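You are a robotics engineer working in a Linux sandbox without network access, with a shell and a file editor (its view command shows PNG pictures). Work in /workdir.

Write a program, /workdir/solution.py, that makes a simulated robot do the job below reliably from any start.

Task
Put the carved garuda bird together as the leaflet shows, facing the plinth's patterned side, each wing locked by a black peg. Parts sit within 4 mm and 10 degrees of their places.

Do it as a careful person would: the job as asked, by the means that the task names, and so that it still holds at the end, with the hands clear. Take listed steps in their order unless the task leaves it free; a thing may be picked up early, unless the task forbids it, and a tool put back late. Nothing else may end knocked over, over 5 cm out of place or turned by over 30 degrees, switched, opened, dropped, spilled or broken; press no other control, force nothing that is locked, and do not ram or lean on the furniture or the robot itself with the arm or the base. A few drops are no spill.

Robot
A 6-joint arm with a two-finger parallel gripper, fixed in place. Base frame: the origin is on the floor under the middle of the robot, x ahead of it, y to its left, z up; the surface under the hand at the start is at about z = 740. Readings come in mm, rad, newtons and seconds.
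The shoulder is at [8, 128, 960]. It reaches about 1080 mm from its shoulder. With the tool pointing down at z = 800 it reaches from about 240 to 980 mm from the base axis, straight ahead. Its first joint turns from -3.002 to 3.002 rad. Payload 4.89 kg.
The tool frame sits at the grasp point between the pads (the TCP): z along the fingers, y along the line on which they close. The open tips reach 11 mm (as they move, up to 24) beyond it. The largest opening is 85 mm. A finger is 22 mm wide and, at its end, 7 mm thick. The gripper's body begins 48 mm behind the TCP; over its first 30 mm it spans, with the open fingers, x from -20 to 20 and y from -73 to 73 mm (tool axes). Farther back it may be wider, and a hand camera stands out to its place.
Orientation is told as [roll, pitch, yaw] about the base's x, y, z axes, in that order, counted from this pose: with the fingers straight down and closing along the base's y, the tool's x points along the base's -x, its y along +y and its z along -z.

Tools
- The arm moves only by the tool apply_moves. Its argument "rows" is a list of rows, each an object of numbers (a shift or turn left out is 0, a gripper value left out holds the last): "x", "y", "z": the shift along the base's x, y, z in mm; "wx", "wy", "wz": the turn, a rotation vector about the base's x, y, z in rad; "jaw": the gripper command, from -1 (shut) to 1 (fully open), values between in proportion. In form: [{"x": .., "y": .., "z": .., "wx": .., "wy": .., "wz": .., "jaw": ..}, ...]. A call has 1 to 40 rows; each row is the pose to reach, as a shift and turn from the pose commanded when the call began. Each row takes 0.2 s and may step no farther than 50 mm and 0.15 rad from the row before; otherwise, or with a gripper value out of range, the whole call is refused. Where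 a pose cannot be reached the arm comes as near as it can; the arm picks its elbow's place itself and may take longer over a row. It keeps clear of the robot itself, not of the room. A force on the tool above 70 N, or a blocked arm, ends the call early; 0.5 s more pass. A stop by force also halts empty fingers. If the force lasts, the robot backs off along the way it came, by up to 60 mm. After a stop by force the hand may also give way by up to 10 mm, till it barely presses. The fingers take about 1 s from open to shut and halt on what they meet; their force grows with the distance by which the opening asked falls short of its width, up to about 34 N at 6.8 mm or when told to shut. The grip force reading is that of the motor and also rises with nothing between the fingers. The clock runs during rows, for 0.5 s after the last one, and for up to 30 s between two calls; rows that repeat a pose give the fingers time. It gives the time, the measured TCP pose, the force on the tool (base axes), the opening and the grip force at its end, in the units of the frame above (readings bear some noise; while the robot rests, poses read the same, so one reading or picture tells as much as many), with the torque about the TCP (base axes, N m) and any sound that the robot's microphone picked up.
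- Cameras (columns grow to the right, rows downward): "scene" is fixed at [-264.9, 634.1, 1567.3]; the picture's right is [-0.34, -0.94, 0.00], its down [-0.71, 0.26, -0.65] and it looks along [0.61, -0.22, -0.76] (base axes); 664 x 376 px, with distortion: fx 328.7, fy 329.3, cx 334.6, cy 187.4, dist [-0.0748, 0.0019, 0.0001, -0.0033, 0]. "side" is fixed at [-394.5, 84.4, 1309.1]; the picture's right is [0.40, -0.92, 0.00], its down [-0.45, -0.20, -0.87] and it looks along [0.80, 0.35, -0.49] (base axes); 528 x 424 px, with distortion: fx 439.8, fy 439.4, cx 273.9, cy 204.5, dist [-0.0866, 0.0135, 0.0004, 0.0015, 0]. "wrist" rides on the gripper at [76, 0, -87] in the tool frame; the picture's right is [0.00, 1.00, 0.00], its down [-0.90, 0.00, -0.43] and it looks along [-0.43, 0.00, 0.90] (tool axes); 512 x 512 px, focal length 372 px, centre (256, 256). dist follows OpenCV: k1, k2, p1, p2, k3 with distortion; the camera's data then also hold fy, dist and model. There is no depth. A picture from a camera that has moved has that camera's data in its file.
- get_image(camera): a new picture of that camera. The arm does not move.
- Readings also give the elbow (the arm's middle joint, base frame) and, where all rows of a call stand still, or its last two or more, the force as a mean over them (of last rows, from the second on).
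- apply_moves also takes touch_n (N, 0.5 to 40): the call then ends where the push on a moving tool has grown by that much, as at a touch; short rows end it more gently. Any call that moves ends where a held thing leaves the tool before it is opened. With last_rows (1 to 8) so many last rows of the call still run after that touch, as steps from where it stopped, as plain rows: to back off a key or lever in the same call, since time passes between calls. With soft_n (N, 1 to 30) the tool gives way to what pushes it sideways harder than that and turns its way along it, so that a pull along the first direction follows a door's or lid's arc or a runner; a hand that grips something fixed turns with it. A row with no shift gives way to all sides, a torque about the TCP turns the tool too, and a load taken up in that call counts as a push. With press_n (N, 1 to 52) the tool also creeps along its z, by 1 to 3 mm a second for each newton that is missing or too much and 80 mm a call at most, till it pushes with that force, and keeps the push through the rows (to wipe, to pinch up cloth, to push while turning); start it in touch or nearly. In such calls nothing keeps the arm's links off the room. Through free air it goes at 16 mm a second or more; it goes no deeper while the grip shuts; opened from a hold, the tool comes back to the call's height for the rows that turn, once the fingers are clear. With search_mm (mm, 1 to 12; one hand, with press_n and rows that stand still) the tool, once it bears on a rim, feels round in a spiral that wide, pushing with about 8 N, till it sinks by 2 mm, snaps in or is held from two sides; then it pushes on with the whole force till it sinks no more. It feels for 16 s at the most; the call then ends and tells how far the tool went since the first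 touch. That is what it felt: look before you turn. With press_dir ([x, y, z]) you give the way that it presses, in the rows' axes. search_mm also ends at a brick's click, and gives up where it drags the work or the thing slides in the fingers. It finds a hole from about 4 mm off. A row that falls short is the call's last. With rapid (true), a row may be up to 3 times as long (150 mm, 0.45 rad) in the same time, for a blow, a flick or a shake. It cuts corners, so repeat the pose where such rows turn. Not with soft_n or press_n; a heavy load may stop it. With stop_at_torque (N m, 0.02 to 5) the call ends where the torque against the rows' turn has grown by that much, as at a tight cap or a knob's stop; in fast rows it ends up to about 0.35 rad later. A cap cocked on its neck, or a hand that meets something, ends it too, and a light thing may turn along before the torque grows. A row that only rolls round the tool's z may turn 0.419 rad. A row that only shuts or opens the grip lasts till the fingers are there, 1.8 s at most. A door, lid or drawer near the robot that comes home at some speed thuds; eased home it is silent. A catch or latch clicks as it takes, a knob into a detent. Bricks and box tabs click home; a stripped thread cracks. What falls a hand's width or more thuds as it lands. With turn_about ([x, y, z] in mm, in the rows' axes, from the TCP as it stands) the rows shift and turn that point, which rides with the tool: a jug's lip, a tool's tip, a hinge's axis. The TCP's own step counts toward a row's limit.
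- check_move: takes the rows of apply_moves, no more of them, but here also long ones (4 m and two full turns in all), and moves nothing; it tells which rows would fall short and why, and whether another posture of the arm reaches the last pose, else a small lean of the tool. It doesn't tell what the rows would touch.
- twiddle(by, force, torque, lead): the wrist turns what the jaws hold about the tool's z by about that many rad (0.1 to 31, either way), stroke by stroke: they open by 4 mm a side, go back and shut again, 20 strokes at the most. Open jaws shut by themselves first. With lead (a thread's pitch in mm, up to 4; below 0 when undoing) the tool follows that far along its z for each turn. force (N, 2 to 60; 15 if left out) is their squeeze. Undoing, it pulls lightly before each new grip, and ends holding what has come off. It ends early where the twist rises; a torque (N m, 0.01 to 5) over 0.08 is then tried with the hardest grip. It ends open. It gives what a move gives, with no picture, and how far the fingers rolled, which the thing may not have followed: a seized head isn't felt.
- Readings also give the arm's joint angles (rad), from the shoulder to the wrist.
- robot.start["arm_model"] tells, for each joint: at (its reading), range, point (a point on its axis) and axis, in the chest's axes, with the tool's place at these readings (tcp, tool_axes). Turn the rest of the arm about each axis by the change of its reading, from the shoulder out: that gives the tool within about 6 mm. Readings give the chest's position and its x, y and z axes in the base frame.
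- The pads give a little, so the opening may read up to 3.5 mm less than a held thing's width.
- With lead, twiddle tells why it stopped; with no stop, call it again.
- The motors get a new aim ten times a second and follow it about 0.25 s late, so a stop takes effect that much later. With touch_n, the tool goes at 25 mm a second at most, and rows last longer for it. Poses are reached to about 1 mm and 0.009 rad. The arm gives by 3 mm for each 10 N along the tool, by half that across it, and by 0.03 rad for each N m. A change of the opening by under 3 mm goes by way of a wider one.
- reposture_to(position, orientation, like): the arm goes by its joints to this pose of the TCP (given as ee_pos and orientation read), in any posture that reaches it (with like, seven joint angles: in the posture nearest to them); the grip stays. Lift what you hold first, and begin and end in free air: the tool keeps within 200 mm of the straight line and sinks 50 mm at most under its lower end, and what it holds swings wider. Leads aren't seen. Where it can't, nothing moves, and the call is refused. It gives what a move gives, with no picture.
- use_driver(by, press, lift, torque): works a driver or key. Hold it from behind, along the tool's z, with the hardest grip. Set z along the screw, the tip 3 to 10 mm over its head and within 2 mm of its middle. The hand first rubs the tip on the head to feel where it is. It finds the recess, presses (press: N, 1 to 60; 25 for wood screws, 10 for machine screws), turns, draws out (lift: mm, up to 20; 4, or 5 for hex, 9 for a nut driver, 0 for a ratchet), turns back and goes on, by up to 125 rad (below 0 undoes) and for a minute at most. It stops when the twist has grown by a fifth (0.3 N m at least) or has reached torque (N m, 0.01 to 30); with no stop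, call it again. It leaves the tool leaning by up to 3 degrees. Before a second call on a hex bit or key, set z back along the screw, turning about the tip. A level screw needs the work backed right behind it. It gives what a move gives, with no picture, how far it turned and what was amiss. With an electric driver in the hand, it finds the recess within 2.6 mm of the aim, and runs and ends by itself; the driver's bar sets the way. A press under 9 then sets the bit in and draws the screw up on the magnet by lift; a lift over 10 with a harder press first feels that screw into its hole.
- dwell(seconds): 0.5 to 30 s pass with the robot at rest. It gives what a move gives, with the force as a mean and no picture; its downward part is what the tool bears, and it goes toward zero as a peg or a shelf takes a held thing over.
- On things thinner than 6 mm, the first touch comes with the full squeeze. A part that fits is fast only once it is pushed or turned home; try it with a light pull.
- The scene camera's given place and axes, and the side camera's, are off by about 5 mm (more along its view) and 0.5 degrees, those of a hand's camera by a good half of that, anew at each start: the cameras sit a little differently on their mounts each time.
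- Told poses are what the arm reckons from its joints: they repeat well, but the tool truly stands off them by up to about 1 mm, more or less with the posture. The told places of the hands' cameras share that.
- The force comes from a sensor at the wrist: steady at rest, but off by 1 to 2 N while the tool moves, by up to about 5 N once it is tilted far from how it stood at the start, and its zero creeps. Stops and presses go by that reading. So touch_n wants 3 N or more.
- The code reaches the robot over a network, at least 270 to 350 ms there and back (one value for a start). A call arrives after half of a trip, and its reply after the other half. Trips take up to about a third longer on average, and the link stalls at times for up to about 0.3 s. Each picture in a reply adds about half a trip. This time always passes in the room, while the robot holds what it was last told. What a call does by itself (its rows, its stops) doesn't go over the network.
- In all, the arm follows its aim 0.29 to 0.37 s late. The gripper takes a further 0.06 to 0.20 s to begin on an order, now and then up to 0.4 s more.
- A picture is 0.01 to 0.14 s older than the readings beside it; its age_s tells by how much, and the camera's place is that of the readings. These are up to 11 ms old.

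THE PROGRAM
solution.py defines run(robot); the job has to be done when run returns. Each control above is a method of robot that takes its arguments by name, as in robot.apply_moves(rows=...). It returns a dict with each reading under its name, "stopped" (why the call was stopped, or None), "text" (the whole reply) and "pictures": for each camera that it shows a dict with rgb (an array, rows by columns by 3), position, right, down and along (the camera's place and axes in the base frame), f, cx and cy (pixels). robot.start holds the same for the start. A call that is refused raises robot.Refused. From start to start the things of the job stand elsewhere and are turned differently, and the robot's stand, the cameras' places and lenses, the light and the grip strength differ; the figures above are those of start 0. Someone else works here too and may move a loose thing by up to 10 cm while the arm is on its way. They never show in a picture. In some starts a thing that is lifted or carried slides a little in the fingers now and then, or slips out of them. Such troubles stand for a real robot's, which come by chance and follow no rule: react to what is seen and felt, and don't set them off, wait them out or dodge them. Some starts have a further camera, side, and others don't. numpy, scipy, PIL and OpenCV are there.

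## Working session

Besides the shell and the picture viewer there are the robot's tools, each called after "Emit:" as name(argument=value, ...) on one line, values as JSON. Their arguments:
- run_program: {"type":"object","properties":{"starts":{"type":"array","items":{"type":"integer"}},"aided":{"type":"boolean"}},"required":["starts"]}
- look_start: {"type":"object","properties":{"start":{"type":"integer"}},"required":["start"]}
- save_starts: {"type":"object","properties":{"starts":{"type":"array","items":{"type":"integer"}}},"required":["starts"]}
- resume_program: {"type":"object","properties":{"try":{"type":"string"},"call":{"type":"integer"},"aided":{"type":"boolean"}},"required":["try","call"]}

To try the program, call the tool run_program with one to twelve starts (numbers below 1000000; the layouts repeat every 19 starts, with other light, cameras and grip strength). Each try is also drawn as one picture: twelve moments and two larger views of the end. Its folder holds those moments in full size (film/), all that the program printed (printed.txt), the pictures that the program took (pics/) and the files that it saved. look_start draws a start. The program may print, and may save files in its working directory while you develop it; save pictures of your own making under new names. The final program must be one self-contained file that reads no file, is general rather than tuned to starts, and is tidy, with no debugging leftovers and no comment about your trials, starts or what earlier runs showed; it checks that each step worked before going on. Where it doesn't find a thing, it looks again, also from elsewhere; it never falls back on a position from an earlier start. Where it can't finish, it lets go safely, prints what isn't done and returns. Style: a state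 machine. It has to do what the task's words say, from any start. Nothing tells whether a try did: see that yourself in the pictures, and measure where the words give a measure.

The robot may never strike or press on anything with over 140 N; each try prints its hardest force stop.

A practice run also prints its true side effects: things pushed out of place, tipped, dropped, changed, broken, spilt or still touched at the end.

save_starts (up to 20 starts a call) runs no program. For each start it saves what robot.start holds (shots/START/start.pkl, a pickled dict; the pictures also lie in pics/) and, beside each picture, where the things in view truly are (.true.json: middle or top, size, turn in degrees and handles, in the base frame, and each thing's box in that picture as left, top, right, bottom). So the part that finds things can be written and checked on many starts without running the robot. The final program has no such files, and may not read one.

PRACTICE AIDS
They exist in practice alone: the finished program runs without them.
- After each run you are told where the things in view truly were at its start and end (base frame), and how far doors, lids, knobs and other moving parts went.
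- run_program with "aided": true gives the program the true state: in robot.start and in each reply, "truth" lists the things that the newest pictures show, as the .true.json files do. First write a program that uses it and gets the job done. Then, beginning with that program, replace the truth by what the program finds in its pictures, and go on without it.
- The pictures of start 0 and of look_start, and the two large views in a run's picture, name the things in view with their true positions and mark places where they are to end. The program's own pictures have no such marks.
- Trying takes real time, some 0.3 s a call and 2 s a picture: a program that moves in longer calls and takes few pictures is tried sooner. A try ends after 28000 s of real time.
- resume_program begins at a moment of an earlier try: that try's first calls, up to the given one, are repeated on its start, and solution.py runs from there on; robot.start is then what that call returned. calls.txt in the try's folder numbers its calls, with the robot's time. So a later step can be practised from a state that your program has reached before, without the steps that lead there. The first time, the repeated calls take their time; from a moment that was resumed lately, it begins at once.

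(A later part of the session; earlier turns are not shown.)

Emit:
run_program(starts=[1,2,4,5,7,14,23,36], aided=true)

```text
start 1: the program ran to its end; ended at 283 s after 128 calls; force stops 0; side effects: none; picture: runs/006_start1/film.png
truly, at the start (base frame, mm): bird plinth middle [512.0, 446.0, 754.0], turned -9.0 degrees; carved bird body middle [328.0, 321.0, 768.0], turned 6.0 degrees; bird leg middle [228.0, 375.0, 780.0], turned 68.0 degrees; carved wing middle [755.0, 419.0, 793.0], turned -169.0 degrees; black locking peg middle [64.0, 456.0, 746.0], turned -82.0 degrees; bird leg middle [206.0, 637.0, 780.0], turned -106.0 degrees; carved wing middle [870.0, 344.0, 793.0], turned 11.0 degrees; black locking peg middle [163.0, 352.0, 746.0], turned -61.0 degrees; fan-shaped tail middle [724.0, 312.0, 807.0], turned 11.0 degrees; bird neck middle [116.0, 612.0, 768.0], turned 126.0 degrees; beaked bird head middle [452.0, 279.0, 756.0], turned 85.0 degrees; red crest middle [334.0, 447.0, 773.0], turned -6.0 degrees; wing holder middle [803.0, 377.0, 753.0], turned 11.0 degrees
truly, at the end (base frame, mm): bird plinth middle [512.0, 446.0, 754.0], turned -9.0 degrees; carved bird body middle [329.0, 321.0, 768.0], turned 6.0 degrees; bird leg middle [228.0, 374.0, 780.0], turned 68.0 degrees; carved wing middle [754.0, 426.0, 793.0], turned -169.0 degrees; black locking peg middle [64.0, 456.0, 746.0], turned -82.0 degrees; bird leg middle [206.0, 636.0, 780.0], turned -106.0 degrees; carved wing middle [865.0, 350.0, 793.0], turned 11.0 degrees; black locking peg middle [163.0, 352.0, 746.0], turned -61.0 degrees; fan-shaped tail middle [724.0, 312.0, 807.0], turned 11.0 degrees; bird neck middle [115.0, 612.0, 768.0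], turned 126.0 degrees; beaked bird head middle [452.0, 278.0, 756.0], turned 85.0 degrees; red crest middle [334.0, 446.0, 773.0], turned -5.0 degrees; leg holder middle [264.0, 498.0, 751.0], turned -6.0 degrees; bird leaflet middle [544.0, 704.0, 873.0], turned -11.0 degrees
4.8  -0.5 -12. ] 0 7.3 36.5 None
   back 125.5 [  4.6  -0.6 -12. ] 0 7.3 36.5 None
   down 127.7 [  4.9  -0.7 -12.2] 0 7.3 37.2 None
STOP stopped in row 9: the force on the tool changed by as much as was asked; the commanded pose now lies on the row's line, as far along as the tool got [('stopped in row 9', "the force on the tool changed by as much as was asked; the commanded pose now lies on the row's line, as far along as the tool got")]
carved wing
   grip 143.6 [ -4.9  -0.3 -11.9] 0 7.3 37.2 None
   z30 145.4 [ -4.8  -0.2 -12.2] 0 7.3 36.3 None
   z80 147.2 [ -5.   -0.3 -12.5] 0 7.3 37.3 None
   z170 148.9 [ -4.7  -0.5 -12.7] 0 7.3 36.6 None
   out 151.3 [ -5.3  -0.1 -12.4] 0 7.3 37.0 None
   back 153.7 [ -4.8  -0.8 -11.9] 0 7.3 37.2 None
   down 155.9 [ -4.6   0.3 -12.4] 0 7.3 36.3 None
STOP stopped in row 9: the force on the tool changed by as much as was asked; the commanded pose now lies on the row's line, as far along as the tool got [('stopped in row 9', "the force on the tool changed by as much as was asked; the commanded pose now lies on the row's line, as far along as the tool got")]
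fan-shaped tail
   grip 172.4 [-0.6  0.1 20.4] 0 6.6 36.5 None
   z30 174.2 [-0.1 -0.6 20.4] 0 6.6 36.4 None
   z80 176.0 [-0.6 -0.3 20.4] 0 6.6 36.5 None
   z170 177.8 [-0.9 -0.3 20.7] 0 6.6 36.5 None
   out 180.2 [-0.5 -0.1 20.5] 0 6.6 36.1 None
   back 182.6 [ 0.1 -0.3 20.4] 0 6.6 36.5 None
   down 184.8 [-0.1 -0.3 21.1] 0 6.6 37.0 None
bird neck
   grip 204.9 [ 0.2 -0.  22.4] 0 19.9 37.1 None
   z30 206.7 [-0.5 -0.3 22.2] 0 19.9 36.8 None
   z80 208.4 [ 0.  -0.3 22.3] 0 19.9 37.5 None
   z170 210.3 [-0.4  0.4 21.9] 0 19.9 37.1 None
   out 212.7 [-0.8 -0.4 22. ] 0 19.9 36.7 None
   back 215.1 [-0.7  0.5 22.1] 0 19.9 37.1 None
   down 217.3 [-0.1  0.6 21.9] 0 19.9 36.6 None
beaked bird head
   grip 238.0 [-9.9 -0.3 12.7] 0 33.6 36.8 None
   z30 239.8 [-10.7  -0.9  13.3] 0 33.6 36.0 None
   z80 241.6 [-9.8 -0.9 12.9] 0 33.6 37.2 None
   z170 243.4 [-10.4   0.   12.2] 0 33.6 36.3 None
   out 245.6 [-10.5  -0.9  13.3] 0 33.6 36.8 None
   back 247.8 [-10.   -0.   12.8] 0 33.6 37.2 None
   down 250.0 [-10.3  -1.   12.2] 0 33.6 36.9 None
red crest
   grip 266.3 [-0.5 -0.4 16.3] 0 7.3 36.9 None
   z30 268.1 [-1.  -0.2 16.4] 0 7.3 36.3 None
   z80 269.9 [-1.  -0.2 16.8] 0 7.3 36.7 None
   z170 271.7 [-1.4 -0.3 17. ] 0 7.3 36.8 None
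   out 274.1 [-1.  -1.  16.9] 0 7.3 37.4 None
   back 276.5 [-0.5 -0.4 16.9] 0 7.3 36.6 None
   down 278.7 [-0.5 -0.7 16.2] 0 7.3 36.7 None

start 2: the program ran to its end; ended at 261 s after 125 calls; force stops 0; side effects: none; picture: runs/006_start2/film.png
truly, at the start (base frame, mm): bird plinth middle [462.0, 542.0, 754.0], turned 6.0 degrees; carved bird body middle [343.0, 406.0, 768.0], turned 115.0 degrees; bird leg middle [207.0, 667.0, 780.0], turned -90.0 degrees; carved wing middle [730.0, 505.0, 793.0], turned 174.0 degrees; black locking peg middle [7.0, 461.0, 746.0], turned -173.0 degrees; bird leg middle [68.0, 711.0, 780.0], turned -129.0 degrees; carved wing middle [819.0, 401.0, 793.0], turned -6.0 degrees; black locking peg middle [281.0, 631.0, 746.0], turned -121.0 degrees; fan-shaped tail middle [670.0, 411.0, 807.0], turned -6.0 degrees; bird neck middle [147.0, 363.0, 768.0], turned 162.0 degrees; beaked bird head middle [568.0, 342.0, 756.0], turned 68.0 degrees; red crest middle [252.0, 505.0, 773.0], turned -6.0 degrees
truly, at the end (base frame, mm): bird plinth middle [462.0, 542.0, 754.0], turned 6.0 degrees; carved bird body middle [344.0, 405.0, 768.0], turned 115.0 degrees; bird leg middle [207.0, 667.0, 780.0], turned -90.0 degrees; carved wing middle [735.0, 504.0, 793.0], turned 174.0 degrees; black locking peg middle [7.0, 461.0, 746.0], turned -173.0 degrees; bird leg middle [68.0, 711.0, 780.0], turned -129.0 degrees; carved wing middle [815.0, 401.0, 793.0], turned -6.0 degrees; black locking peg middle [281.0, 631.0, 746.0], turned -121.0 degrees; fan-shaped tail middle [670.0, 411.0, 807.0], turned -7.0 degrees; bird neck middle [147.0, 363.0, 768.0], turned 162.0 degrees; beaked bird head middle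 [619.0, 422.0, 753.0], turned -88.0 degrees; red crest middle [252.0, 505.0, 773.0], turned -6.0 degrees; leg holder middle [182.0, 555.0, 751.0], turned -6.0 degrees; bird leaflet middle [441.0, 789.0, 873.0], turned -11.0 degrees
ped in row 9', "the force on the tool changed by as much as was asked; the commanded pose now lies on the row's line, as far along as the tool got")]
fan-shaped tail
   grip 158.3 [-0.  -0.1 20.1] 0 6.8 39.8 None
   z30 160.0 [-0.  -0.3 20. ] 0 6.8 39.0 None
   z80 161.7 [-0.1 -0.3 19.6] 0 6.8 39.6 None
   z170 163.4 [ 0.8 -1.3 19.6] 0 6.8 39.4 None
   out 165.5 [ 0.5 -0.3 19.9] 0 6.8 39.1 None
   back 167.6 [-0.2 -0.7 20. ] 0 6.8 39.5 None
   down 169.6 [-0.6 -0.8 23.4] 0 6.8 39.6 None
STOP stopped in row 9: the force on the tool changed by as much as was asked; the commanded pose now lies on the row's line, as far along as the tool got [('stopped in row 9', "the force on the tool changed by as much as was asked; the commanded pose now lies on the row's line, as far along as the tool got")]
bird neck
   grip 190.2 [ 0.  -0.4 22.6] 0 19.2 39.7 None
   z30 191.9 [-0.1 -0.  23.1] 0 19.2 39.9 None
   z80 193.6 [-0.2  0.1 23.2] 0 18.9 40.1 None
   z170 195.5 [-0.2  0.1 22.7] 0 18.9 40.3 None
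   out 197.5 [-0.5 -0.1 23.3] 0 18.9 40.0 None
   back 199.6 [ 0.4 -0.3 23.2] 0 18.9 39.7 None
   down 201.7 [-0.  -0.3 23.2] 0 18.9 39.8 None
STOP stopped in row 9: the force on the tool changed by as much as was asked; the commanded pose now lies on the row's line, as far along as the tool got [('stopped in row 9', "the force on the tool changed by as much as was asked; the commanded pose now lies on the row's line, as far along as the tool got")]
beaked bird head
   grip 221.0 [-10.1   0.2  12.5] 0 33.5 39.9 None
   z30 222.7 [-10.3  -0.1  12.1] 0 33.5 40.1 None
   z80 224.5 [-10.1   0.   12.9] 0 33.5 39.6 None
   z170 226.2 [-10.   -0.1  12. ] 0 33.5 40.0 None
   out 228.5 [-10.3  -0.1  12.2] 0 33.5 39.7 None
   back 230.8 [-27.1  93.4 184.6] 98 0.0 20.9 None
STOP stopped in row 1: the held thing left the tool; the commanded pose is now the measured one [('stopped in row 1', 'the held thing left the tool; the commanded pose is now the measured one')]
   down 231.8 [-27.5  93.1 184.3] 96 0.0 20.7 {'name': 'beaked bird head', 'centre': [619.0, 422.0, 753.0], 'size': [34.0, 60.0, 32.0], 'yaw': -88.0, 'tilt': 96, 'foot_top_z': [726.0, 779.0]}
red crest
   grip 244.7 [ 0.2  0.1 16.1] 0 7.2 40.2 None
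   z30 246.3 [ 0.4  0.3 16.6] 0 7.2 40.1 None
   z80 248.0 [ 1.  -0.7 16.5] 0 7.2 40.0 None
   z170 249.7 [ 0.8 -0.7 16.4] 0 7.2 40.0 None
   out 252.0 [ 0.7 -0.3 16.2] 0 7.2 39.9 None
   back 254.2 [ 1.  -0.7 16.3] 0 7.2 39.1 None
   down 256.3 [ 0.5  0.3 16.3] 0 7.2 40.1 None

start 4: the program ran to its end; ended at 267 s after 126 calls; force stops 0; side effects: none; picture: runs/006_start4/film.png
truly, at the start (base frame, mm): bird plinth middle [370.0, 517.0, 754.0], turned -9.0 degrees; carved bird body middle [287.0, 373.0, 768.0], turned 66.0 degrees; bird leg middle [-17.0, 601.0, 780.0], turned 170.0 degrees; carved wing middle [637.0, 501.0, 793.0], turned -179.0 degrees; black locking peg middle [-85.0, 650.0, 746.0], turned -109.0 degrees; bird leg middle [32.0, 372.0, 780.0], turned -16.0 degrees; carved wing middle [738.0, 408.0, 793.0], turned 1.0 degrees; black locking peg middle [-18.0, 439.0, 746.0], turned -76.0 degrees; fan-shaped tail middle [589.0, 400.0, 807.0], turned 1.0 degrees; bird neck middle [178.0, 359.0, 768.0], turned -53.0 degrees; beaked bird head middle [396.0, 324.0, 756.0], turned 63.0 degrees; red crest middle [185.0, 453.0, 773.0], turned -27.0 degrees; leg holder middle [137.0, 525.0, 751.0], turned -27.0 degrees; bird leaflet middle [365.0, 714.0, 873.0], turned -23.0 degrees
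truly, at the end (base frame, mm): bird plinth middle [370.0, 517.0, 754.0], turned -9.0 degrees; carved bird body middle [287.0, 372.0, 768.0], turned 66.0 degrees; bird leg middle [-17.0, 600.0, 780.0], turned 170.0 degrees; carved wing middle [638.0, 500.0, 793.0], turned -179.0 degrees; black locking peg middle [-85.0, 650.0, 746.0], turned -109.0 degrees; bird leg middle [32.0, 373.0, 780.0], turned -16.0 degrees; carved wing middle [738.0, 407.0, 793.0], turned 1.0 degrees; black locking peg middle [-18.0, 439.0, 746.0], turned -76.0 degrees; fan-shaped tail middle [589.0, 399.0, 807.0], turned 1.0 degrees; bird neck middle [179.0, 359.0, 768.0], turned -53.0 degrees; beaked bird head middle [396.0, 324.0, 756.0], turned 64.0 degrees; red crest middle [185.0, 453.0, 773.0], turned -27.0 degrees; leg holder middle [137.0, 525.0, 751.0], turned -27.0 degrees; bird leaflet middle [365.0, 714.0, 873.0], turned -23.0 degrees
.2] 1 22.0 31.6 None
   down 52.0 [ 3.6 -0.6 27.1] 1 21.6 31.4 None
carved bird body
   grip 70.6 [-0.5 -0.6  8.3] 0 56.0 32.2 None
   z30 72.4 [-0.7 -0.6  8.8] 0 56.0 31.9 None
   z80 74.1 [0.2 0.2 8.2] 0 56.0 31.5 None
   z170 75.9 [-0.1  0.2  8.6] 0 56.0 32.0 None
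   out 78.3 [-0.2 -0.8  8.3] 0 56.0 31.7 None
   back 80.7 [-0.3  0.2  8. ] 0 56.0 31.6 None
   down 83.0 [-0.4 -0.6  8.3] 0 56.0 31.5 None
carved wing
   grip 102.6 [  5.1  -1.2 -11.7] 0 7.2 32.1 None
   z30 104.4 [  5.1  -1.  -11.6] 0 7.2 32.1 None
   z80 106.2 [  4.8  -1.  -11.8] 0 7.2 31.7 None
   z170 108.0 [  5.3  -1.2 -11.8] 0 7.2 31.8 None
   out 110.2 [  5.8  -1.2 -12.4] 0 7.2 31.7 None
   back 112.4 [  5.5  -0.9 -11.8] 0 7.2 31.8 None
   down 114.7 [  5.   -1.2 -12.1] 0 7.2 31.9 None
carved wing
   grip 129.4 [ -5.   -0.7 -12.1] 0 7.2 31.9 None
   z30 131.2 [ -4.8  -0.5 -12.2] 0 7.2 32.1 None
   z80 133.0 [ -4.7  -0.7 -12.6] 0 7.2 32.1 None
   z170 134.8 [ -5.   -0.6 -12.5] 0 7.2 32.6 None
   out 137.0 [ -4.8  -0.5 -11.9] 0 7.2 32.6 None
   back 139.2 [ -5.1  -1.  -12.2] 0 7.2 31.8 None
   down 141.4 [ -4.9  -1.4 -11.9] 0 7.2 32.4 None
fan-shaped tail
   grip 157.1 [-0.2 -1.1 20.2] 0 6.8 31.3 None
   z30 158.9 [-0.1 -1.1 20.3] 0 6.8 31.5 None
   z80 160.7 [ 0.1 -0.9 19.6] 0 6.8 31.6 None
   z170 162.5 [-0.1 -1.  19.6] 0 6.8 31.4 None
   out 164.7 [-0.  -1.2 19.9] 0 6.8 31.4 None
   back 166.9 [-0.1 -0.5 20.2] 0 6.8 31.8 None
   down 169.1 [ 0.1 -0.8 20.1] 0 6.8 31.4 None
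bird neck
   grip 190.1 [ 0.1  0.1 22.4] 0 20.0 32.0 None
   z30 191.9 [ 0.1 -0.4 22. ] 0 20.0 31.9 None
   z80 193.7 [-0.  -0.1 22.3] 0 20.0 31.5 None
   z170 195.5 [ 0.1  0.4 22.2] 0 20.0 32.0 None
   out 197.7 [ 0.3 -0.1 22.5] 0 20.0 31.9 None
   back 199.9 [ 0.3 -0.7 22.1] 0 20.0 31.9 None
   down 202.1 [ 0.2  0.1 22.1] 0 20.0 31.8 None
beaked bird head
   grip 221.8 [-9.9 -0.1 12.4] 0 33.6 31.0 None
   z30 223.6 [-10.    0.3  12.2] 0 33.6 32.2 None
   z80 225.3 [-10.1   0.1  12.9] 0 33.6 32.2 None
   z170 227.1 [-9.8  0.3 12.3] 0 33.6 31.4 None
   out 229.5 [-9.7  0.2 12.9] 0 33.6 31.6 None
   back 231.9 [-9.7 -0.1 12.9] 0 33.6 31.9 None
   down 234.1 [-9.4 -0.3 12.1] 0 33.6 32.2 None
red crest
   grip 250.2 [-0.1 -0.  17. ] 0 7.2 31.7 None
   z30 252.0 [-0.1  0.1 16.6] 0 7.2 24.1 None
   z80 253.7 [-0.  -0.1 16.4] 0 7.2 31.7 None
   z170 255.5 [-0.2 -0.1 16.8] 0 7.2 31.3 None
   out 257.7 [ 0.4 -0.5 16.7] 0 7.2 31.8 None
   back 259.9 [ 0.1 -0.8 16.2] 0 7.2 31.7 None
   down 262.1 [ 0.  0. 16.] 0 7.2 32.0 None

start 5: the program ran to its end; ended at 268 s after 127 calls; force stops 0; side effects: none; picture: runs/006_start5/film.png
truly, at the start (base frame, mm): bird plinth middle [405.0, 482.0, 754.0], turned -9.0 degrees; carved bird body middle [315.0, 354.0, 768.0], turned -119.0 degrees; bird leg middle [47.0, 404.0, 780.0], turned -88.0 degrees; carved wing middle [658.0, 470.0, 793.0], turned -165.0 degrees; black locking peg middle [99.0, 716.0, 746.0], turned 36.0 degrees; bird leg middle [85.0, 346.0, 780.0], turned 135.0 degrees; carved wing middle [778.0, 405.0, 793.0], turned 15.0 degrees; black locking peg middle [247.0, 595.0, 746.0], turned -85.0 degrees; fan-shaped tail middle [636.0, 360.0, 807.0], turned 15.0 degrees; bird neck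 middle [431.0, 316.0, 768.0], turned -127.0 degrees; beaked bird head middle [546.0, 288.0, 756.0], turned -130.0 degrees; red crest middle [224.0, 424.0, 773.0], turned -23.0 degrees
truly, at the end (base frame, mm): bird plinth middle [405.0, 482.0, 754.0], turned -9.0 degrees; carved bird body middle [314.0, 353.0, 768.0], turned -119.0 degrees; bird leg middle [46.0, 404.0, 780.0], turned -87.0 degrees; carved wing middle [658.0, 469.0, 793.0], turned -165.0 degrees; black locking peg middle [99.0, 716.0, 746.0], turned 36.0 degrees; bird leg middle [77.0, 352.0, 780.0], turned 138.0 degrees; carved wing middle [779.0, 404.0, 793.0], turned 15.0 degrees; black locking peg middle [247.0, 595.0, 746.0], turned -85.0 degrees; fan-shaped tail middle [637.0, 359.0, 807.0], turned 15.0 degrees; bird neck middle [432.0, 314.0, 768.0], turned -127.0 degrees; beaked bird head middle [545.0, 288.0, 756.0], turned -130.0 degrees; red crest middle [224.0, 423.0, 773.0], turned -23.0 degrees; leg holder middle [172.0, 493.0, 751.0], turned -23.0 degrees; bird leaflet middle [451.0, 739.0, 873.0], turned -5.0 degrees
ed pose now lies on the row's line, as far along as the tool got")]
carved bird body
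   grip 75.7 [-0.3 -0.1  7.6] 0 55.9 29.2 None
   z30 77.5 [ 0.7 -0.4  7.8] 0 55.9 29.2 None
   z80 79.2 [ 0.4 -0.5  7.2] 0 55.9 29.8 None
   z170 81.0 [ 0.6 -0.5  7.8] 0 55.9 29.5 None
   out 83.2 [ 0.7 -0.6  7.7] 0 55.9 29.2 None
   back 85.4 [ 0.9 -0.2  8.1] 0 55.9 29.4 None
   down 87.6 [ 0.6 -0.5  7.9] 0 55.9 29.8 None
carved wing
   grip 107.4 [  5.4  -0.3 -12. ] 0 7.2 29.7 None
   z30 109.2 [  5.5  -0.1 -12.2] 0 7.2 29.1 None
   z80 111.1 [  5.4  -1.2 -12.6] 0 7.2 29.9 None
   z170 112.8 [  5.4  -1.2 -12.3] 0 7.2 29.7 None
   out 115.3 [  6.2  -0.7 -12. ] 0 7.2 29.5 None
   back 117.7 [  5.3  -0.3 -12.3] 0 7.2 29.8 None
   down 119.9 [  4.9  -0.3 -12.2] 0 7.2 29.4 None
carved wing
   grip 135.1 [ -6.   -0.5 -12. ] 0 7.2 29.4 None
   z30 136.9 [ -5.9  -0.6 -12.1] 0 7.2 29.4 None
   z80 138.7 [ -6.2  -0.7 -12.2] 0 7.2 29.5 None
   z170 140.7 [ -6.1  -1.  -12.1] 0 7.2 29.9 None
   out 143.1 [ -5.6  -1.1 -11.7] 0 7.2 30.2 None
   back 145.5 [ -5.9  -0.2 -12.2] 0 7.2 29.7 None
   down 147.7 [ -5.9  -0.3 -11.7] 0 7.2 29.7 None
fan-shaped tail
   grip 163.4 [-0.1 -0.4 20. ] 0 6.8 29.7 None
   z30 165.2 [-0.6 -0.5 20.2] 0 6.8 29.6 None
   z80 167.0 [-0.2 -0.5 19.9] 0 6.8 29.1 None
   z170 168.8 [-0.2 -0.5 20.2] 0 6.8 29.6 None
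   out 171.1 [ 0.1 -0.5 20.2] 0 6.8 30.1 None
   back 173.5 [ 0.1 -1.  20.1] 0 6.8 29.3 None
   down 175.7 [ 0.2 -0.  20. ] 0 6.8 29.8 None
bird neck
   grip 192.9 [-0.1 -0.9 21.8] 0 20.1 29.8 None
   z30 194.7 [-0.  -0.8 22.1] 0 20.1 29.9 None
   z80 196.4 [ 0.2 -0.3 21.9] 0 20.1 29.8 None
   z170 198.2 [-0.2 -0.3 22. ] 0 20.1 29.7 None
   out 200.3 [-0.2 -1.  22. ] 0 20.1 30.0 None
   back 202.5 [ 0.1 -0.1 22. ] 0 20.1 29.7 None
   down 204.6 [-0.  -0.8 21.7] 0 20.1 30.0 None
beaked bird head
   grip 221.4 [11.3 -0.3 12.3] 0 33.4 30.0 None
   z30 223.2 [11.2 -0.  11.9] 0 33.4 29.9 None
   z80 225.0 [11.2  0.1 12. ] 0 33.4 30.0 None
   z170 226.7 [11.2  0.1 11.9] 0 33.4 29.7 None
   out 228.9 [11.1 -0.2 12. ] 0 33.4 30.1 None
   back 231.1 [11.3  0.  12. ] 0 33.4 29.3 None
   down 233.3 [11.2 -0.1 12.1] 0 33.4 29.8 None
red crest
   grip 251.4 [ 0.5  0.5 16. ] 0 7.2 30.8 None
   z30 253.2 [-0.1 -0.4 16.8] 0 7.2 29.5 None
   z80 254.9 [ 0.8 -0.6 16.4] 0 7.2 30.2 None
   z170 256.8 [-0.1 -0.1 16.8] 0 7.2 29.6 None
   out 259.2 [ 0.6  0.1 16.2] 0 7.2 29.6 None
   back 261.6 [ 0.6 -0.4 16.2] 0 7.2 29.3 None
   down 263.8 [-0.2 -0.3 16.1] 0 7.2 29.8 None

start 7: the program ran to its end; ended at 253 s after 117 calls; force stops 0; side effects: none; picture: runs/006_start7/film.png
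truly, at the start (base frame, mm): bird plinth middle [370.0, 517.0, 754.0], turned -9.0 degrees; carved bird body middle [249.0, 398.0, 768.0], turned 58.0 degrees; bird leg middle [-52.0, 445.0, 780.0], turned 22.0 degrees; carved wing middle [583.0, 496.0, 793.0], turned -171.0 degrees; black locking peg middle [-45.0, 722.0, 746.0], turned -106.0 degrees; bird leg middle [9.0, 683.0, 780.0], turned -134.0 degrees; carved wing middle [696.0, 419.0, 793.0], turned 9.0 degrees; black locking peg middle [-44.0, 523.0, 746.0], turned 76.0 degrees; fan-shaped tail middle [549.0, 390.0, 807.0], turned 9.0 degrees; bird neck middle [160.0, 358.0, 768.0], turned -92.0 degrees; beaked bird head middle [465.0, 323.0, 756.0], turned 12.0 degrees; red crest middle [199.0, 515.0, 773.0], turned 2.0 degrees
truly, at the end (base frame, mm): bird plinth middle [370.0, 517.0, 754.0], turned -9.0 degrees; carved bird body middle [249.0, 398.0, 768.0], turned 58.0 degrees; bird leg middle [-52.0, 445.0, 780.0], turned 22.0 degrees; carved wing middle [583.0, 495.0, 793.0], turned -171.0 degrees; black locking peg middle [-45.0, 722.0, 746.0], turned -106.0 degrees; bird leg middle [8.0, 683.0, 780.0], turned -134.0 degrees; carved wing middle [696.0, 418.0, 793.0], turned 9.0 degrees; black locking peg middle [-44.0, 523.0, 746.0], turned 76.0 degrees; fan-shaped tail middle [550.0, 388.0, 807.0], turned 9.0 degrees; bird neck middle [160.0, 358.0, 768.0], turned -92.0 degrees; beaked bird head middle [465.0, 324.0, 756.0], turned 12.0 degrees; red crest middle [199.0, 514.0, 773.0], turned 2.0 degrees; leg holder middle [122.0, 554.0, 751.0], turned 2.0 degrees; bird leaflet middle [410.0, 769.0, 873.0], turned -6.0 degrees; wing holder middle [630.0, 452.0, 753.0], turned 10.0 degrees

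   z170 115.7 [  4.9  -0.9 -12. ] 0 7.0 40.7 None
   out 118.0 [  4.6  -1.3 -12.3] 0 7.0 40.2 None
   back 120.4 [  5.   -0.6 -12.2] 0 7.0 41.0 None
   down 122.6 [  5.5  -0.7 -12.4] 0 7.0 41.1 None
carved wing
   grip 137.2 [ -5.   -0.9 -12.2] 0 7.0 40.8 None
   z30 139.0 [ -5.1  -0.7 -11.8] 0 7.0 40.4 None
   z80 140.7 [ -5.2  -1.1 -12.6] 0 7.0 40.6 None
   z170 142.5 [ -5.3  -1.1 -12.5] 0 7.0 41.0 None
   out 144.6 [ -5.5  -0.7 -12.2] 0 7.0 40.7 None
   back 146.8 [ -5.1  -0.3 -11.9] 0 7.0 40.6 None
   down 148.9 [ -5.4  -0.5 -11.9] 0 7.0 40.3 None
MOVED {'name': 'fan-shaped tail', 'centre': [549.0, 390.0, 807.0], 'size': [76.0, 7.0, 110.0], 'yaw': 9.0, 'tilt': 0, 'foot_top_z': [752.0, 862.0]} {'name': 'fan-shaped tail', 'centre': [550.0, 388.0, 807.0], 'size': [76.0, 7.0, 110.0], 'yaw': 9.0, 'tilt': 0, 'foot_top_z': [752.0, 862.0]}
bird neck
   grip 175.1 [-0.  -0.7 22.4] 0 19.5 40.5 None
   z30 176.9 [-0.2 -0.9 22.6] 0 19.5 40.9 None
   z80 178.6 [ 0.4 -0.2 22.8] 0 19.5 41.2 None
   z170 180.4 [-0.1 -0.  23.3] 0 19.5 41.2 None
   out 182.5 [-0.5 -0.7 22.6] 0 19.5 41.2 None
   back 184.7 [ 0.4 -0.6 23. ] 0 19.5 40.7 None
   down 186.8 [ 0.2 -0.9 23.1] 0 19.1 40.5 None
STOP stopped in row 9: the force on the tool changed by as much as was asked; the commanded pose now lies on the row's line, as far along as the tool got [('stopped in row 9', "the force on the tool changed by as much as was asked; the commanded pose now lies on the row's line, as far along as the tool got")]
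beaked bird head
   grip 205.0 [ 9.7 -0.1 12.3] 0 33.5 40.8 None
   z30 206.7 [ 9.7 -0.7 12.2] 0 33.5 41.4 None
   z80 208.5 [ 9.8 -0.2 12.9] 0 33.5 40.9 None
   z170 210.2 [ 9.5  0.3 11.6] 0 33.5 41.1 None
   out 212.4 [ 9.6 -0.3 12.5] 0 33.5 40.9 None
   back 214.5 [10.1  0.  12.4] 0 33.5 40.3 None
   down 216.7 [10.1  0.4 12. ] 0 33.5 40.5 None
red crest
   grip 236.0 [ 0.1 -0.8 16.3] 0 7.0 40.9 None
   z30 237.7 [-0.  -1.  16.9] 0 7.0 40.6 None
   z80 239.4 [ 0.2 -0.9 16.5] 0 7.0 40.5 None
   z170 241.2 [-0.3 -0.5 16.8] 0 7.0 41.1 None
   out 243.5 [-0.2 -1.2 20.7] 0 7.0 40.7 None
   back 245.9 [-0.  -0.6 20.5] 0 7.0 40.5 None
   down 248.0 [ 0.1 -0.8 21. ] 0 7.0 40.9 None
STOP stopped in row 9: the force on the tool changed by as much as was asked; the commanded pose now lies on the row's line, as far along as the tool got [('stopped in row 9', "the force on the tool changed by as much as was asked; the commanded pose now lies on the row's line, as far along as the tool got")]

start 14: the program ran to its end; ended at 285 s after 128 calls; force stops 0; side effects: none; picture: runs/006_start14/film.png
truly, at the start (base frame, mm): bird plinth middle [577.0, 54.0, 754.0], turned -54.0 degrees; carved bird body middle [404.0, 8.0, 768.0], turned -11.0 degrees; bird leg middle [331.0, 94.0, 780.0], turned 172.0 degrees; carved wing middle [828.0, -120.0, 793.0], turned 118.0 degrees; black locking peg middle [247.0, 363.0, 746.0], turned 135.0 degrees; bird leg middle [453.0, 421.0, 780.0], turned 84.0 degrees; carved wing middle [791.0, -252.0, 793.0], turned -62.0 degrees; black locking peg middle [560.0, 370.0, 746.0], turned -133.0 degrees; fan-shaped tail middle [716.0, -122.0, 807.0], turned -62.0 degrees; bird neck middle [246.0, 183.0, 768.0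], turned 65.0 degrees; beaked bird head middle [541.0, -113.0, 756.0], turned -150.0 degrees; red crest middle [462.0, 130.0, 773.0], turned -47.0 degrees; leg holder middle [442.0, 214.0, 751.0], turned -47.0 degrees
truly, at the end (base frame, mm): bird plinth middle [577.0, 54.0, 754.0], turned -54.0 degrees; carved bird body middle [405.0, 8.0, 768.0], turned -11.0 degrees; bird leg middle [331.0, 94.0, 780.0], turned 172.0 degrees; carved wing middle [829.0, -120.0, 793.0], turned 118.0 degrees; black locking peg middle [247.0, 363.0, 746.0], turned 135.0 degrees; bird leg middle [453.0, 421.0, 780.0], turned 84.0 degrees; carved wing middle [790.0, -251.0, 793.0], turned -62.0 degrees; black locking peg middle [560.0, 370.0, 746.0], turned -133.0 degrees; fan-shaped tail middle [717.0, -122.0, 807.0], turned -62.0 degrees; bird neck middle [246.0, 183.0, 768.0], turned 65.0 degrees; beaked bird head middle [541.0, -113.0, 756.0], turned -150.0 degrees; red crest middle [462.0, 130.0, 773.0], turned -47.0 degrees; leg holder middle [442.0, 214.0, 751.0], turned -47.0 degrees; bird leaflet middle [796.0, 211.0, 873.0], turned -56.0 degrees
1.1 None
   back 91.3 [-0.3  0.9  7.9] 0 55.9 22.0 None
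   down 93.5 [0.4 1.1 7.9] 0 55.9 22.0 None
carved wing
   grip 114.2 [  5.3  -0.2 -12.3] 0 7.2 21.5 None
   z30 116.0 [  5.   -0.2 -12. ] 0 7.2 21.6 None
   z80 117.8 [  5.1  -0.3 -12.3] 0 7.2 21.9 None
   z170 119.6 [  5.2  -0.2 -11.8] 0 7.2 22.0 None
   out 121.8 [  5.4  -0.  -12.3] 0 7.2 21.7 None
   back 124.0 [  5.4  -0.1 -11.8] 0 7.2 21.7 None
   down 126.3 [  5.5  -0.2 -12.4] 0 7.2 22.1 None
carved wing
   grip 140.9 [ -4.3   0.3 -12.5] 0 7.2 21.7 None
   z30 142.7 [ -4.4   0.2 -11.8] 0 7.2 22.4 None
   z80 144.5 [ -4.5   0.2 -12.2] 0 7.2 21.9 None
   z170 146.3 [ -4.6   0.3 -12.2] 0 7.2 22.0 None
   out 148.7 [ -5.1  -0.1 -10.3] 2 7.2 21.7 None
   back 151.1 [ -5.8   0.6 -11. ] 2 7.2 21.5 None
   down 153.3 [ -5.8  -0.3 -11.1] 2 7.2 21.7 None
STOP stopped in row 9: the force on the tool changed by as much as was asked; the commanded pose now lies on the row's line, as far along as the tool got [('stopped in row 9', "the force on the tool changed by as much as was asked; the commanded pose now lies on the row's line, as far along as the tool got")]
fan-shaped tail
   grip 168.9 [-0.3  0.1 19.5] 0 6.8 21.5 None
   z30 170.7 [-0.3  0.1 19.2] 0 6.8 21.8 None
   z80 172.5 [ 0.1 -0.3 19.8] 0 6.8 21.8 None
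   z170 174.4 [ 0.3 -0.4 20. ] 0 6.8 21.3 None
   out 176.6 [-0.5  0.5 19.5] 0 6.8 21.5 None
   back 178.8 [ 0.1 -0.1 19.5] 0 6.8 21.6 None
   down 181.0 [-0.2  0.4 19.1] 0 6.8 21.7 None
bird neck
   grip 205.1 [-0.4 -0.5 36.8] 1 18.6 21.3 None
   z30 206.9 [-0.1 -0.1 37.2] 1 18.6 22.0 None
   z80 208.7 [-0.2 -0.1 37.5] 1 18.6 22.2 None
   z170 210.4 [ 0.  -0.  37.3] 1 18.6 22.0 None
   out 212.6 [-0.4 -0.4 37.1] 1 18.6 21.8 None
   back 214.8 [-0.3 -0.6 37. ] 1 18.6 21.6 None
   down 217.1 [-0.6 -0.5 37. ] 1 18.6 21.9 None
beaked bird head
   grip 239.7 [10.1  0.4 26.9] 0 30.4 22.2 None
   z30 241.5 [ 9.9  0.2 26.8] 1 30.4 22.1 None
   z80 243.3 [10.2 -0.3 26.5] 1 30.4 22.1 None
   z170 245.1 [10.2  0.  26.6] 1 30.4 22.0 None
   out 247.3 [ 9.9 -0.3 26.5] 1 30.4 22.1 None
   back 249.5 [ 9.5 -0.1 26.6] 1 30.4 22.0 None
   down 251.7 [ 9.8  0.  26.7] 1 30.4 21.4 None
red crest
   grip 268.6 [-0.1  0.2 30.5] 0 7.2 22.0 None
   z30 270.4 [-0.8 -0.4 31.5] 0 7.2 21.4 None
   z80 272.2 [-0.4  0.2 31.3] 0 7.2 21.8 None
   z170 274.0 [-0.3  0.1 30.8] 0 7.2 22.0 None
   out 276.2 [-0.6 -0.  30.8] 0 7.2 21.8 None
   back 278.4 [-0.1 -0.1 31.5] 0 7.2 21.6 None
   down 280.6 [-0.4  0.  30.8] 0 7.2 21.9 None

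start 23: the program ran to its end; ended at 265 s after 126 calls; force stops 0; side effects: none; picture: runs/006_start23/film.png
truly, at the start (base frame, mm): bird plinth middle [370.0, 517.0, 754.0], turned -9.0 degrees; carved bird body middle [287.0, 373.0, 768.0], turned 66.0 degrees; bird leg middle [-17.0, 601.0, 780.0], turned 170.0 degrees; carved wing middle [637.0, 501.0, 793.0], turned -179.0 degrees; black locking peg middle [-85.0, 650.0, 746.0], turned -109.0 degrees; bird leg middle [32.0, 372.0, 780.0], turned -16.0 degrees; carved wing middle [738.0, 408.0, 793.0], turned 1.0 degrees; black locking peg middle [-18.0, 439.0, 746.0], turned -76.0 degrees; fan-shaped tail middle [589.0, 400.0, 807.0], turned 1.0 degrees; bird neck middle [178.0, 359.0, 768.0], turned -53.0 degrees; beaked bird head middle [396.0, 324.0, 756.0], turned 63.0 degrees; red crest middle [185.0, 453.0, 773.0], turned -27.0 degrees; wing holder middle [678.0, 452.0, 753.0], turned 1.0 degrees
truly, at the end (base frame, mm): bird plinth middle [370.0, 517.0, 754.0], turned -9.0 degrees; carved bird body middle [287.0, 373.0, 768.0], turned 66.0 degrees; bird leg middle [-16.0, 600.0, 780.0], turned 160.0 degrees; carved wing middle [643.0, 501.0, 793.0], turned -178.0 degrees; black locking peg middle [-85.0, 650.0, 746.0], turned -109.0 degrees; bird leg middle [32.0, 372.0, 780.0], turned -16.0 degrees; carved wing middle [739.0, 401.0, 793.0], turned 1.0 degrees; black locking peg middle [-18.0, 439.0, 746.0], turned -76.0 degrees; fan-shaped tail middle [589.0, 400.0, 807.0], turned 1.0 degrees; bird neck middle [179.0, 360.0, 768.0], turned -53.0 degrees; beaked bird head middle [395.0, 323.0, 756.0], turned 65.0 degrees; red crest middle [185.0, 453.0,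 773.0], turned -27.0 degrees; leg holder middle [137.0, 525.0, 751.0], turned -27.0 degrees; bird leaflet middle [365.0, 714.0, 873.0], turned -23.0 degrees
4 [ -6.1  -0.2 -11.6] 0 7.3 40.7 None
   out 137.6 [ -5.2  -0.5 -12. ] 0 7.3 40.6 None
   back 139.8 [ -5.3  -0.7 -12.3] 0 7.3 41.0 None
   down 141.9 [ -5.8  -1.1 -12. ] 0 7.3 40.7 None
STOP stopped in row 9: the force on the tool changed by as much as was asked; the commanded pose now lies on the row's line, as far along as the tool got [('stopped in row 9', "the force on the tool changed by as much as was asked; the commanded pose now lies on the row's line, as far along as the tool got")]
fan-shaped tail
   grip 157.0 [-0.  -0.3 19.5] 0 6.6 40.6 None
   z30 158.8 [-0.1 -0.6 19.8] 0 6.6 40.2 None
   z80 160.5 [-0.  -0.6 19.9] 0 6.6 41.1 None
   z170 162.3 [-0.4 -0.8 19.6] 0 6.6 40.6 None
   out 164.4 [-0.4 -1.  20.1] 0 6.6 40.8 None
   back 166.6 [ 0.4 -0.6 20.1] 0 6.6 40.9 None
   down 168.7 [-0.2 -0.3 19.5] 0 6.6 39.9 None
bird neck
   grip 189.7 [ 0.3  0.3 22.4] 0 19.6 40.8 None
   z30 191.4 [-0.  -0.5 22.4] 0 19.6 40.6 None
   z80 193.1 [-0.1 -0.4 21.9] 0 19.6 40.9 None
   z170 194.9 [ 0.  -0.5 22. ] 0 19.6 40.6 None
   out 197.0 [ 0.3 -0.4 22.9] 0 19.6 40.5 None
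   back 199.2 [-0.2 -0.2 22.8] 0 19.6 41.0 None
   down 201.3 [ 0.3  0.3 22.8] 0 19.6 40.6 None
STOP stopped in row 9: the force on the tool changed by as much as was asked; the commanded pose now lies on the row's line, as far along as the tool got [('stopped in row 9', "the force on the tool changed by as much as was asked; the commanded pose now lies on the row's line, as far along as the tool got")]
beaked bird head
   grip 220.7 [-9.8  0.4 12.3] 0 33.6 40.8 None
   z30 222.4 [-9.6  0.3 12. ] 0 33.6 40.9 None
   z80 224.2 [-9.4  0.3 11.9] 0 33.6 40.5 None
   z170 225.9 [-10.1  -0.3  12. ] 0 33.6 40.8 None
   out 228.3 [-9.6  0.2 11.8] 0 33.6 40.9 None
   back 230.6 [-10.4  -0.3  11.7] 1 33.6 40.3 None
   down 232.8 [-10.6   0.7  11.6] 4 33.2 41.0 None
red crest
   grip 249.0 [ 0.1  0.4 16.2] 0 7.3 40.5 None
   z30 250.8 [ 0.3 -0.4 16.6] 0 7.3 41.1 None
   z80 252.5 [ 0.8  0.2 16.5] 0 7.3 40.7 None
   z170 254.2 [ 0.3 -0.1 16.9] 0 7.3 41.0 None
   out 256.4 [-0.3 -0.4 21. ] 0 7.3 40.8 None
   back 258.5 [ 0.5 -0.2 20.9] 0 7.3 40.8 None
   down 260.7 [ 0.2  0.4 20.7] 0 7.3 40.6 None
STOP stopped in row 9: the force on the tool changed by as much as was asked; the commanded pose now lies on the row's line, as far along as the tool got [('stopped in row 9', "the force on the tool changed by as much as was asked; the commanded pose now lies on the row's line, as far along as the tool got")]

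start 36: the program ran to its end; ended at 250 s after 118 calls; force stops 0; side effects: none; picture: runs/006_start36/film.png
truly, at the start (base frame, mm): bird plinth middle [370.0, 446.0, 754.0], turned -9.0 degrees; carved bird body middle [199.0, 319.0, 768.0], turned 37.0 degrees; bird leg middle [121.0, 299.0, 780.0], turned 65.0 degrees; carved wing middle [657.0, 417.0, 793.0], turned 178.0 degrees; black locking peg middle [17.0, 351.0, 746.0], turned -73.0 degrees; bird leg middle [76.0, 650.0, 780.0], turned 92.0 degrees; carved wing middle [752.0, 318.0, 793.0], turned -2.0 degrees; black locking peg middle [-44.0, 474.0, 745.0], turned -62.0 degrees; fan-shaped tail middle [602.0, 319.0, 807.0], turned -2.0 degrees; bird neck middle [234.0, 388.0, 768.0], turned -170.0 degrees; beaked bird head middle [418.0, 264.0, 756.0], turned 25.0 degrees; red crest middle [169.0, 460.0, 773.0], turned -17.0 degrees; leg holder middle [110.0, 523.0, 751.0], turned -17.0 degrees; bird leaflet middle [441.0, 680.0, 873.0], turned -16.0 degrees
truly, at the end (base frame, mm): bird plinth middle [370.0, 446.0, 754.0], turned -9.0 degrees; carved bird body middle [202.0, 318.0, 768.0], turned 35.0 degrees; bird leg middle [121.0, 299.0, 780.0], turned 65.0 degrees; carved wing middle [657.0, 416.0, 793.0], turned 178.0 degrees; black locking peg middle [17.0, 351.0, 746.0], turned -73.0 degrees; bird leg middle [76.0, 650.0, 780.0], turned 110.0 degrees; carved wing middle [748.0, 318.0, 793.0], turned -2.0 degrees; black locking peg middle [-44.0, 474.0, 745.0], turned -62.0 degrees; fan-shaped tail middle [602.0, 318.0, 807.0], turned -2.0 degrees; bird neck middle [234.0, 387.0, 768.0], turned -170.0 degrees; beaked bird head middle [418.0, 264.0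, 756.0], turned 25.0 degrees; red crest middle [169.0, 460.0, 773.0], turned -17.0 degrees; leg holder middle [110.0, 523.0, 751.0], turned -17.0 degrees; bird leaflet middle [441.0, 680.0, 873.0], turned -16.0 degrees
, 318.0, 768.0], 'size': [56.0, 92.0, 56.0], 'yaw': 35.0, 'tilt': 0, 'foot_top_z': [740.0, 796.0]}
carved wing
   grip 91.4 [  5.6  -0.6 -11.6] 0 7.0 44.5 None
   z30 93.1 [  5.7  -0.7 -12.6] 0 7.0 44.6 None
   z80 94.9 [  5.5  -0.7 -11.3] 0 7.0 44.2 None
   z170 96.7 [  6.4  -0.6 -11.7] 0 7.0 45.2 None
   out 99.0 [  5.8  -0.3 -12.2] 0 7.0 44.4 None
   back 101.4 [  5.5  -0.7 -12. ] 0 7.0 44.9 None
   down 103.5 [  5.7  -0.7 -11.4] 0 7.0 44.7 None
carved wing
   grip 118.3 [ -4.3  -0.9 -11.7] 0 7.0 44.9 None
   z30 120.1 [ -4.4  -0.6 -11.6] 0 7.0 45.2 None
   z80 121.9 [ -4.4  -0.7 -11.7] 0 7.0 44.3 None
   z170 123.7 [ -4.7  -0.9 -11.8] 0 7.0 44.8 None
   out 125.8 [ -5.   -0.9 -11.9] 0 7.0 44.5 None
   back 128.0 [ -4.2  -0.8 -11.7] 0 7.0 44.8 None
   down 130.1 [ -4.2  -0.9 -11.1] 0 7.0 44.8 None
STOP stopped in row 9: the force on the tool changed by as much as was asked; the commanded pose now lies on the row's line, as far along as the tool got [('stopped in row 9', "the force on the tool changed by as much as was asked; the commanded pose now lies on the row's line, as far along as the tool got")]
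fan-shaped tail
   grip 145.5 [ 0.5 -0.3 19.8] 0 6.7 44.5 None
   z30 147.3 [ 0.3 -1.2 20.2] 0 6.7 44.5 None
   z80 149.1 [ 0.  -0.3 20.1] 0 6.7 44.6 None
   z170 150.8 [-0.1 -0.3 19.7] 0 6.7 44.2 None
   out 153.2 [-0.1 -0.3 20.1] 0 6.7 44.0 None
   back 155.5 [-0.  -1.3 20. ] 0 6.7 44.1 None
   down 157.7 [ 0.2 -1.1 19.4] 0 6.7 44.2 None
bird neck
   grip 175.7 [ 1.2 -1.1 21.8] 0 20.5 45.2 None
   z30 177.5 [ 1.7 -0.6 22.2] 0 20.5 45.4 None
   z80 179.2 [ 0.7 -1.1 22.1] 0 20.5 44.8 None
   z170 181.0 [ 1.4 -0.7 22.1] 0 20.5 44.9 None
   out 183.1 [ 0.8 -1.1 21.8] 0 20.5 44.7 None
   back 185.3 [ 1.  -1.2 22. ] 0 20.5 44.8 None
   down 187.4 [ 1.5 -1.2 22.1] 0 20.5 45.2 None
beaked bird head
   grip 203.9 [-9.8 -0.7 12.1] 0 33.6 44.5 None
   z30 205.7 [-9.9 -1.  12. ] 0 33.6 44.6 None
   z80 207.4 [-9.9 -0.5 12.1] 0 33.6 44.8 None
   z170 209.2 [-10.2  -0.4  12.1] 0 33.6 44.8 None
   out 211.6 [-9.4  0.  12. ] 0 33.6 44.6 None
   back 214.1 [-9.6  0.5 12.5] 0 33.6 44.7 None
   down 216.2 [-10.   -0.8  11.8] 0 33.6 44.8 None
red crest
   grip 232.8 [-0.4 -0.5 15.4] 0 7.0 44.3 None
   z30 234.6 [-0.7 -0.9 16. ] 0 7.0 44.8 None
   z80 236.4 [-0.2 -0.8 15.8] 0 7.0 44.9 None
   z170 238.1 [-0.3 -0.1 16.4] 0 7.0 44.6 None
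   out 240.5 [ 0.1 -0.8 16.2] 0 7.0 45.2 None
   back 242.8 [-0.2 -0.6 16. ] 0 7.0 45.1 None
   down 245.0 [-0.2 -0.7 15.9] 0 7.0 44.6 None
```

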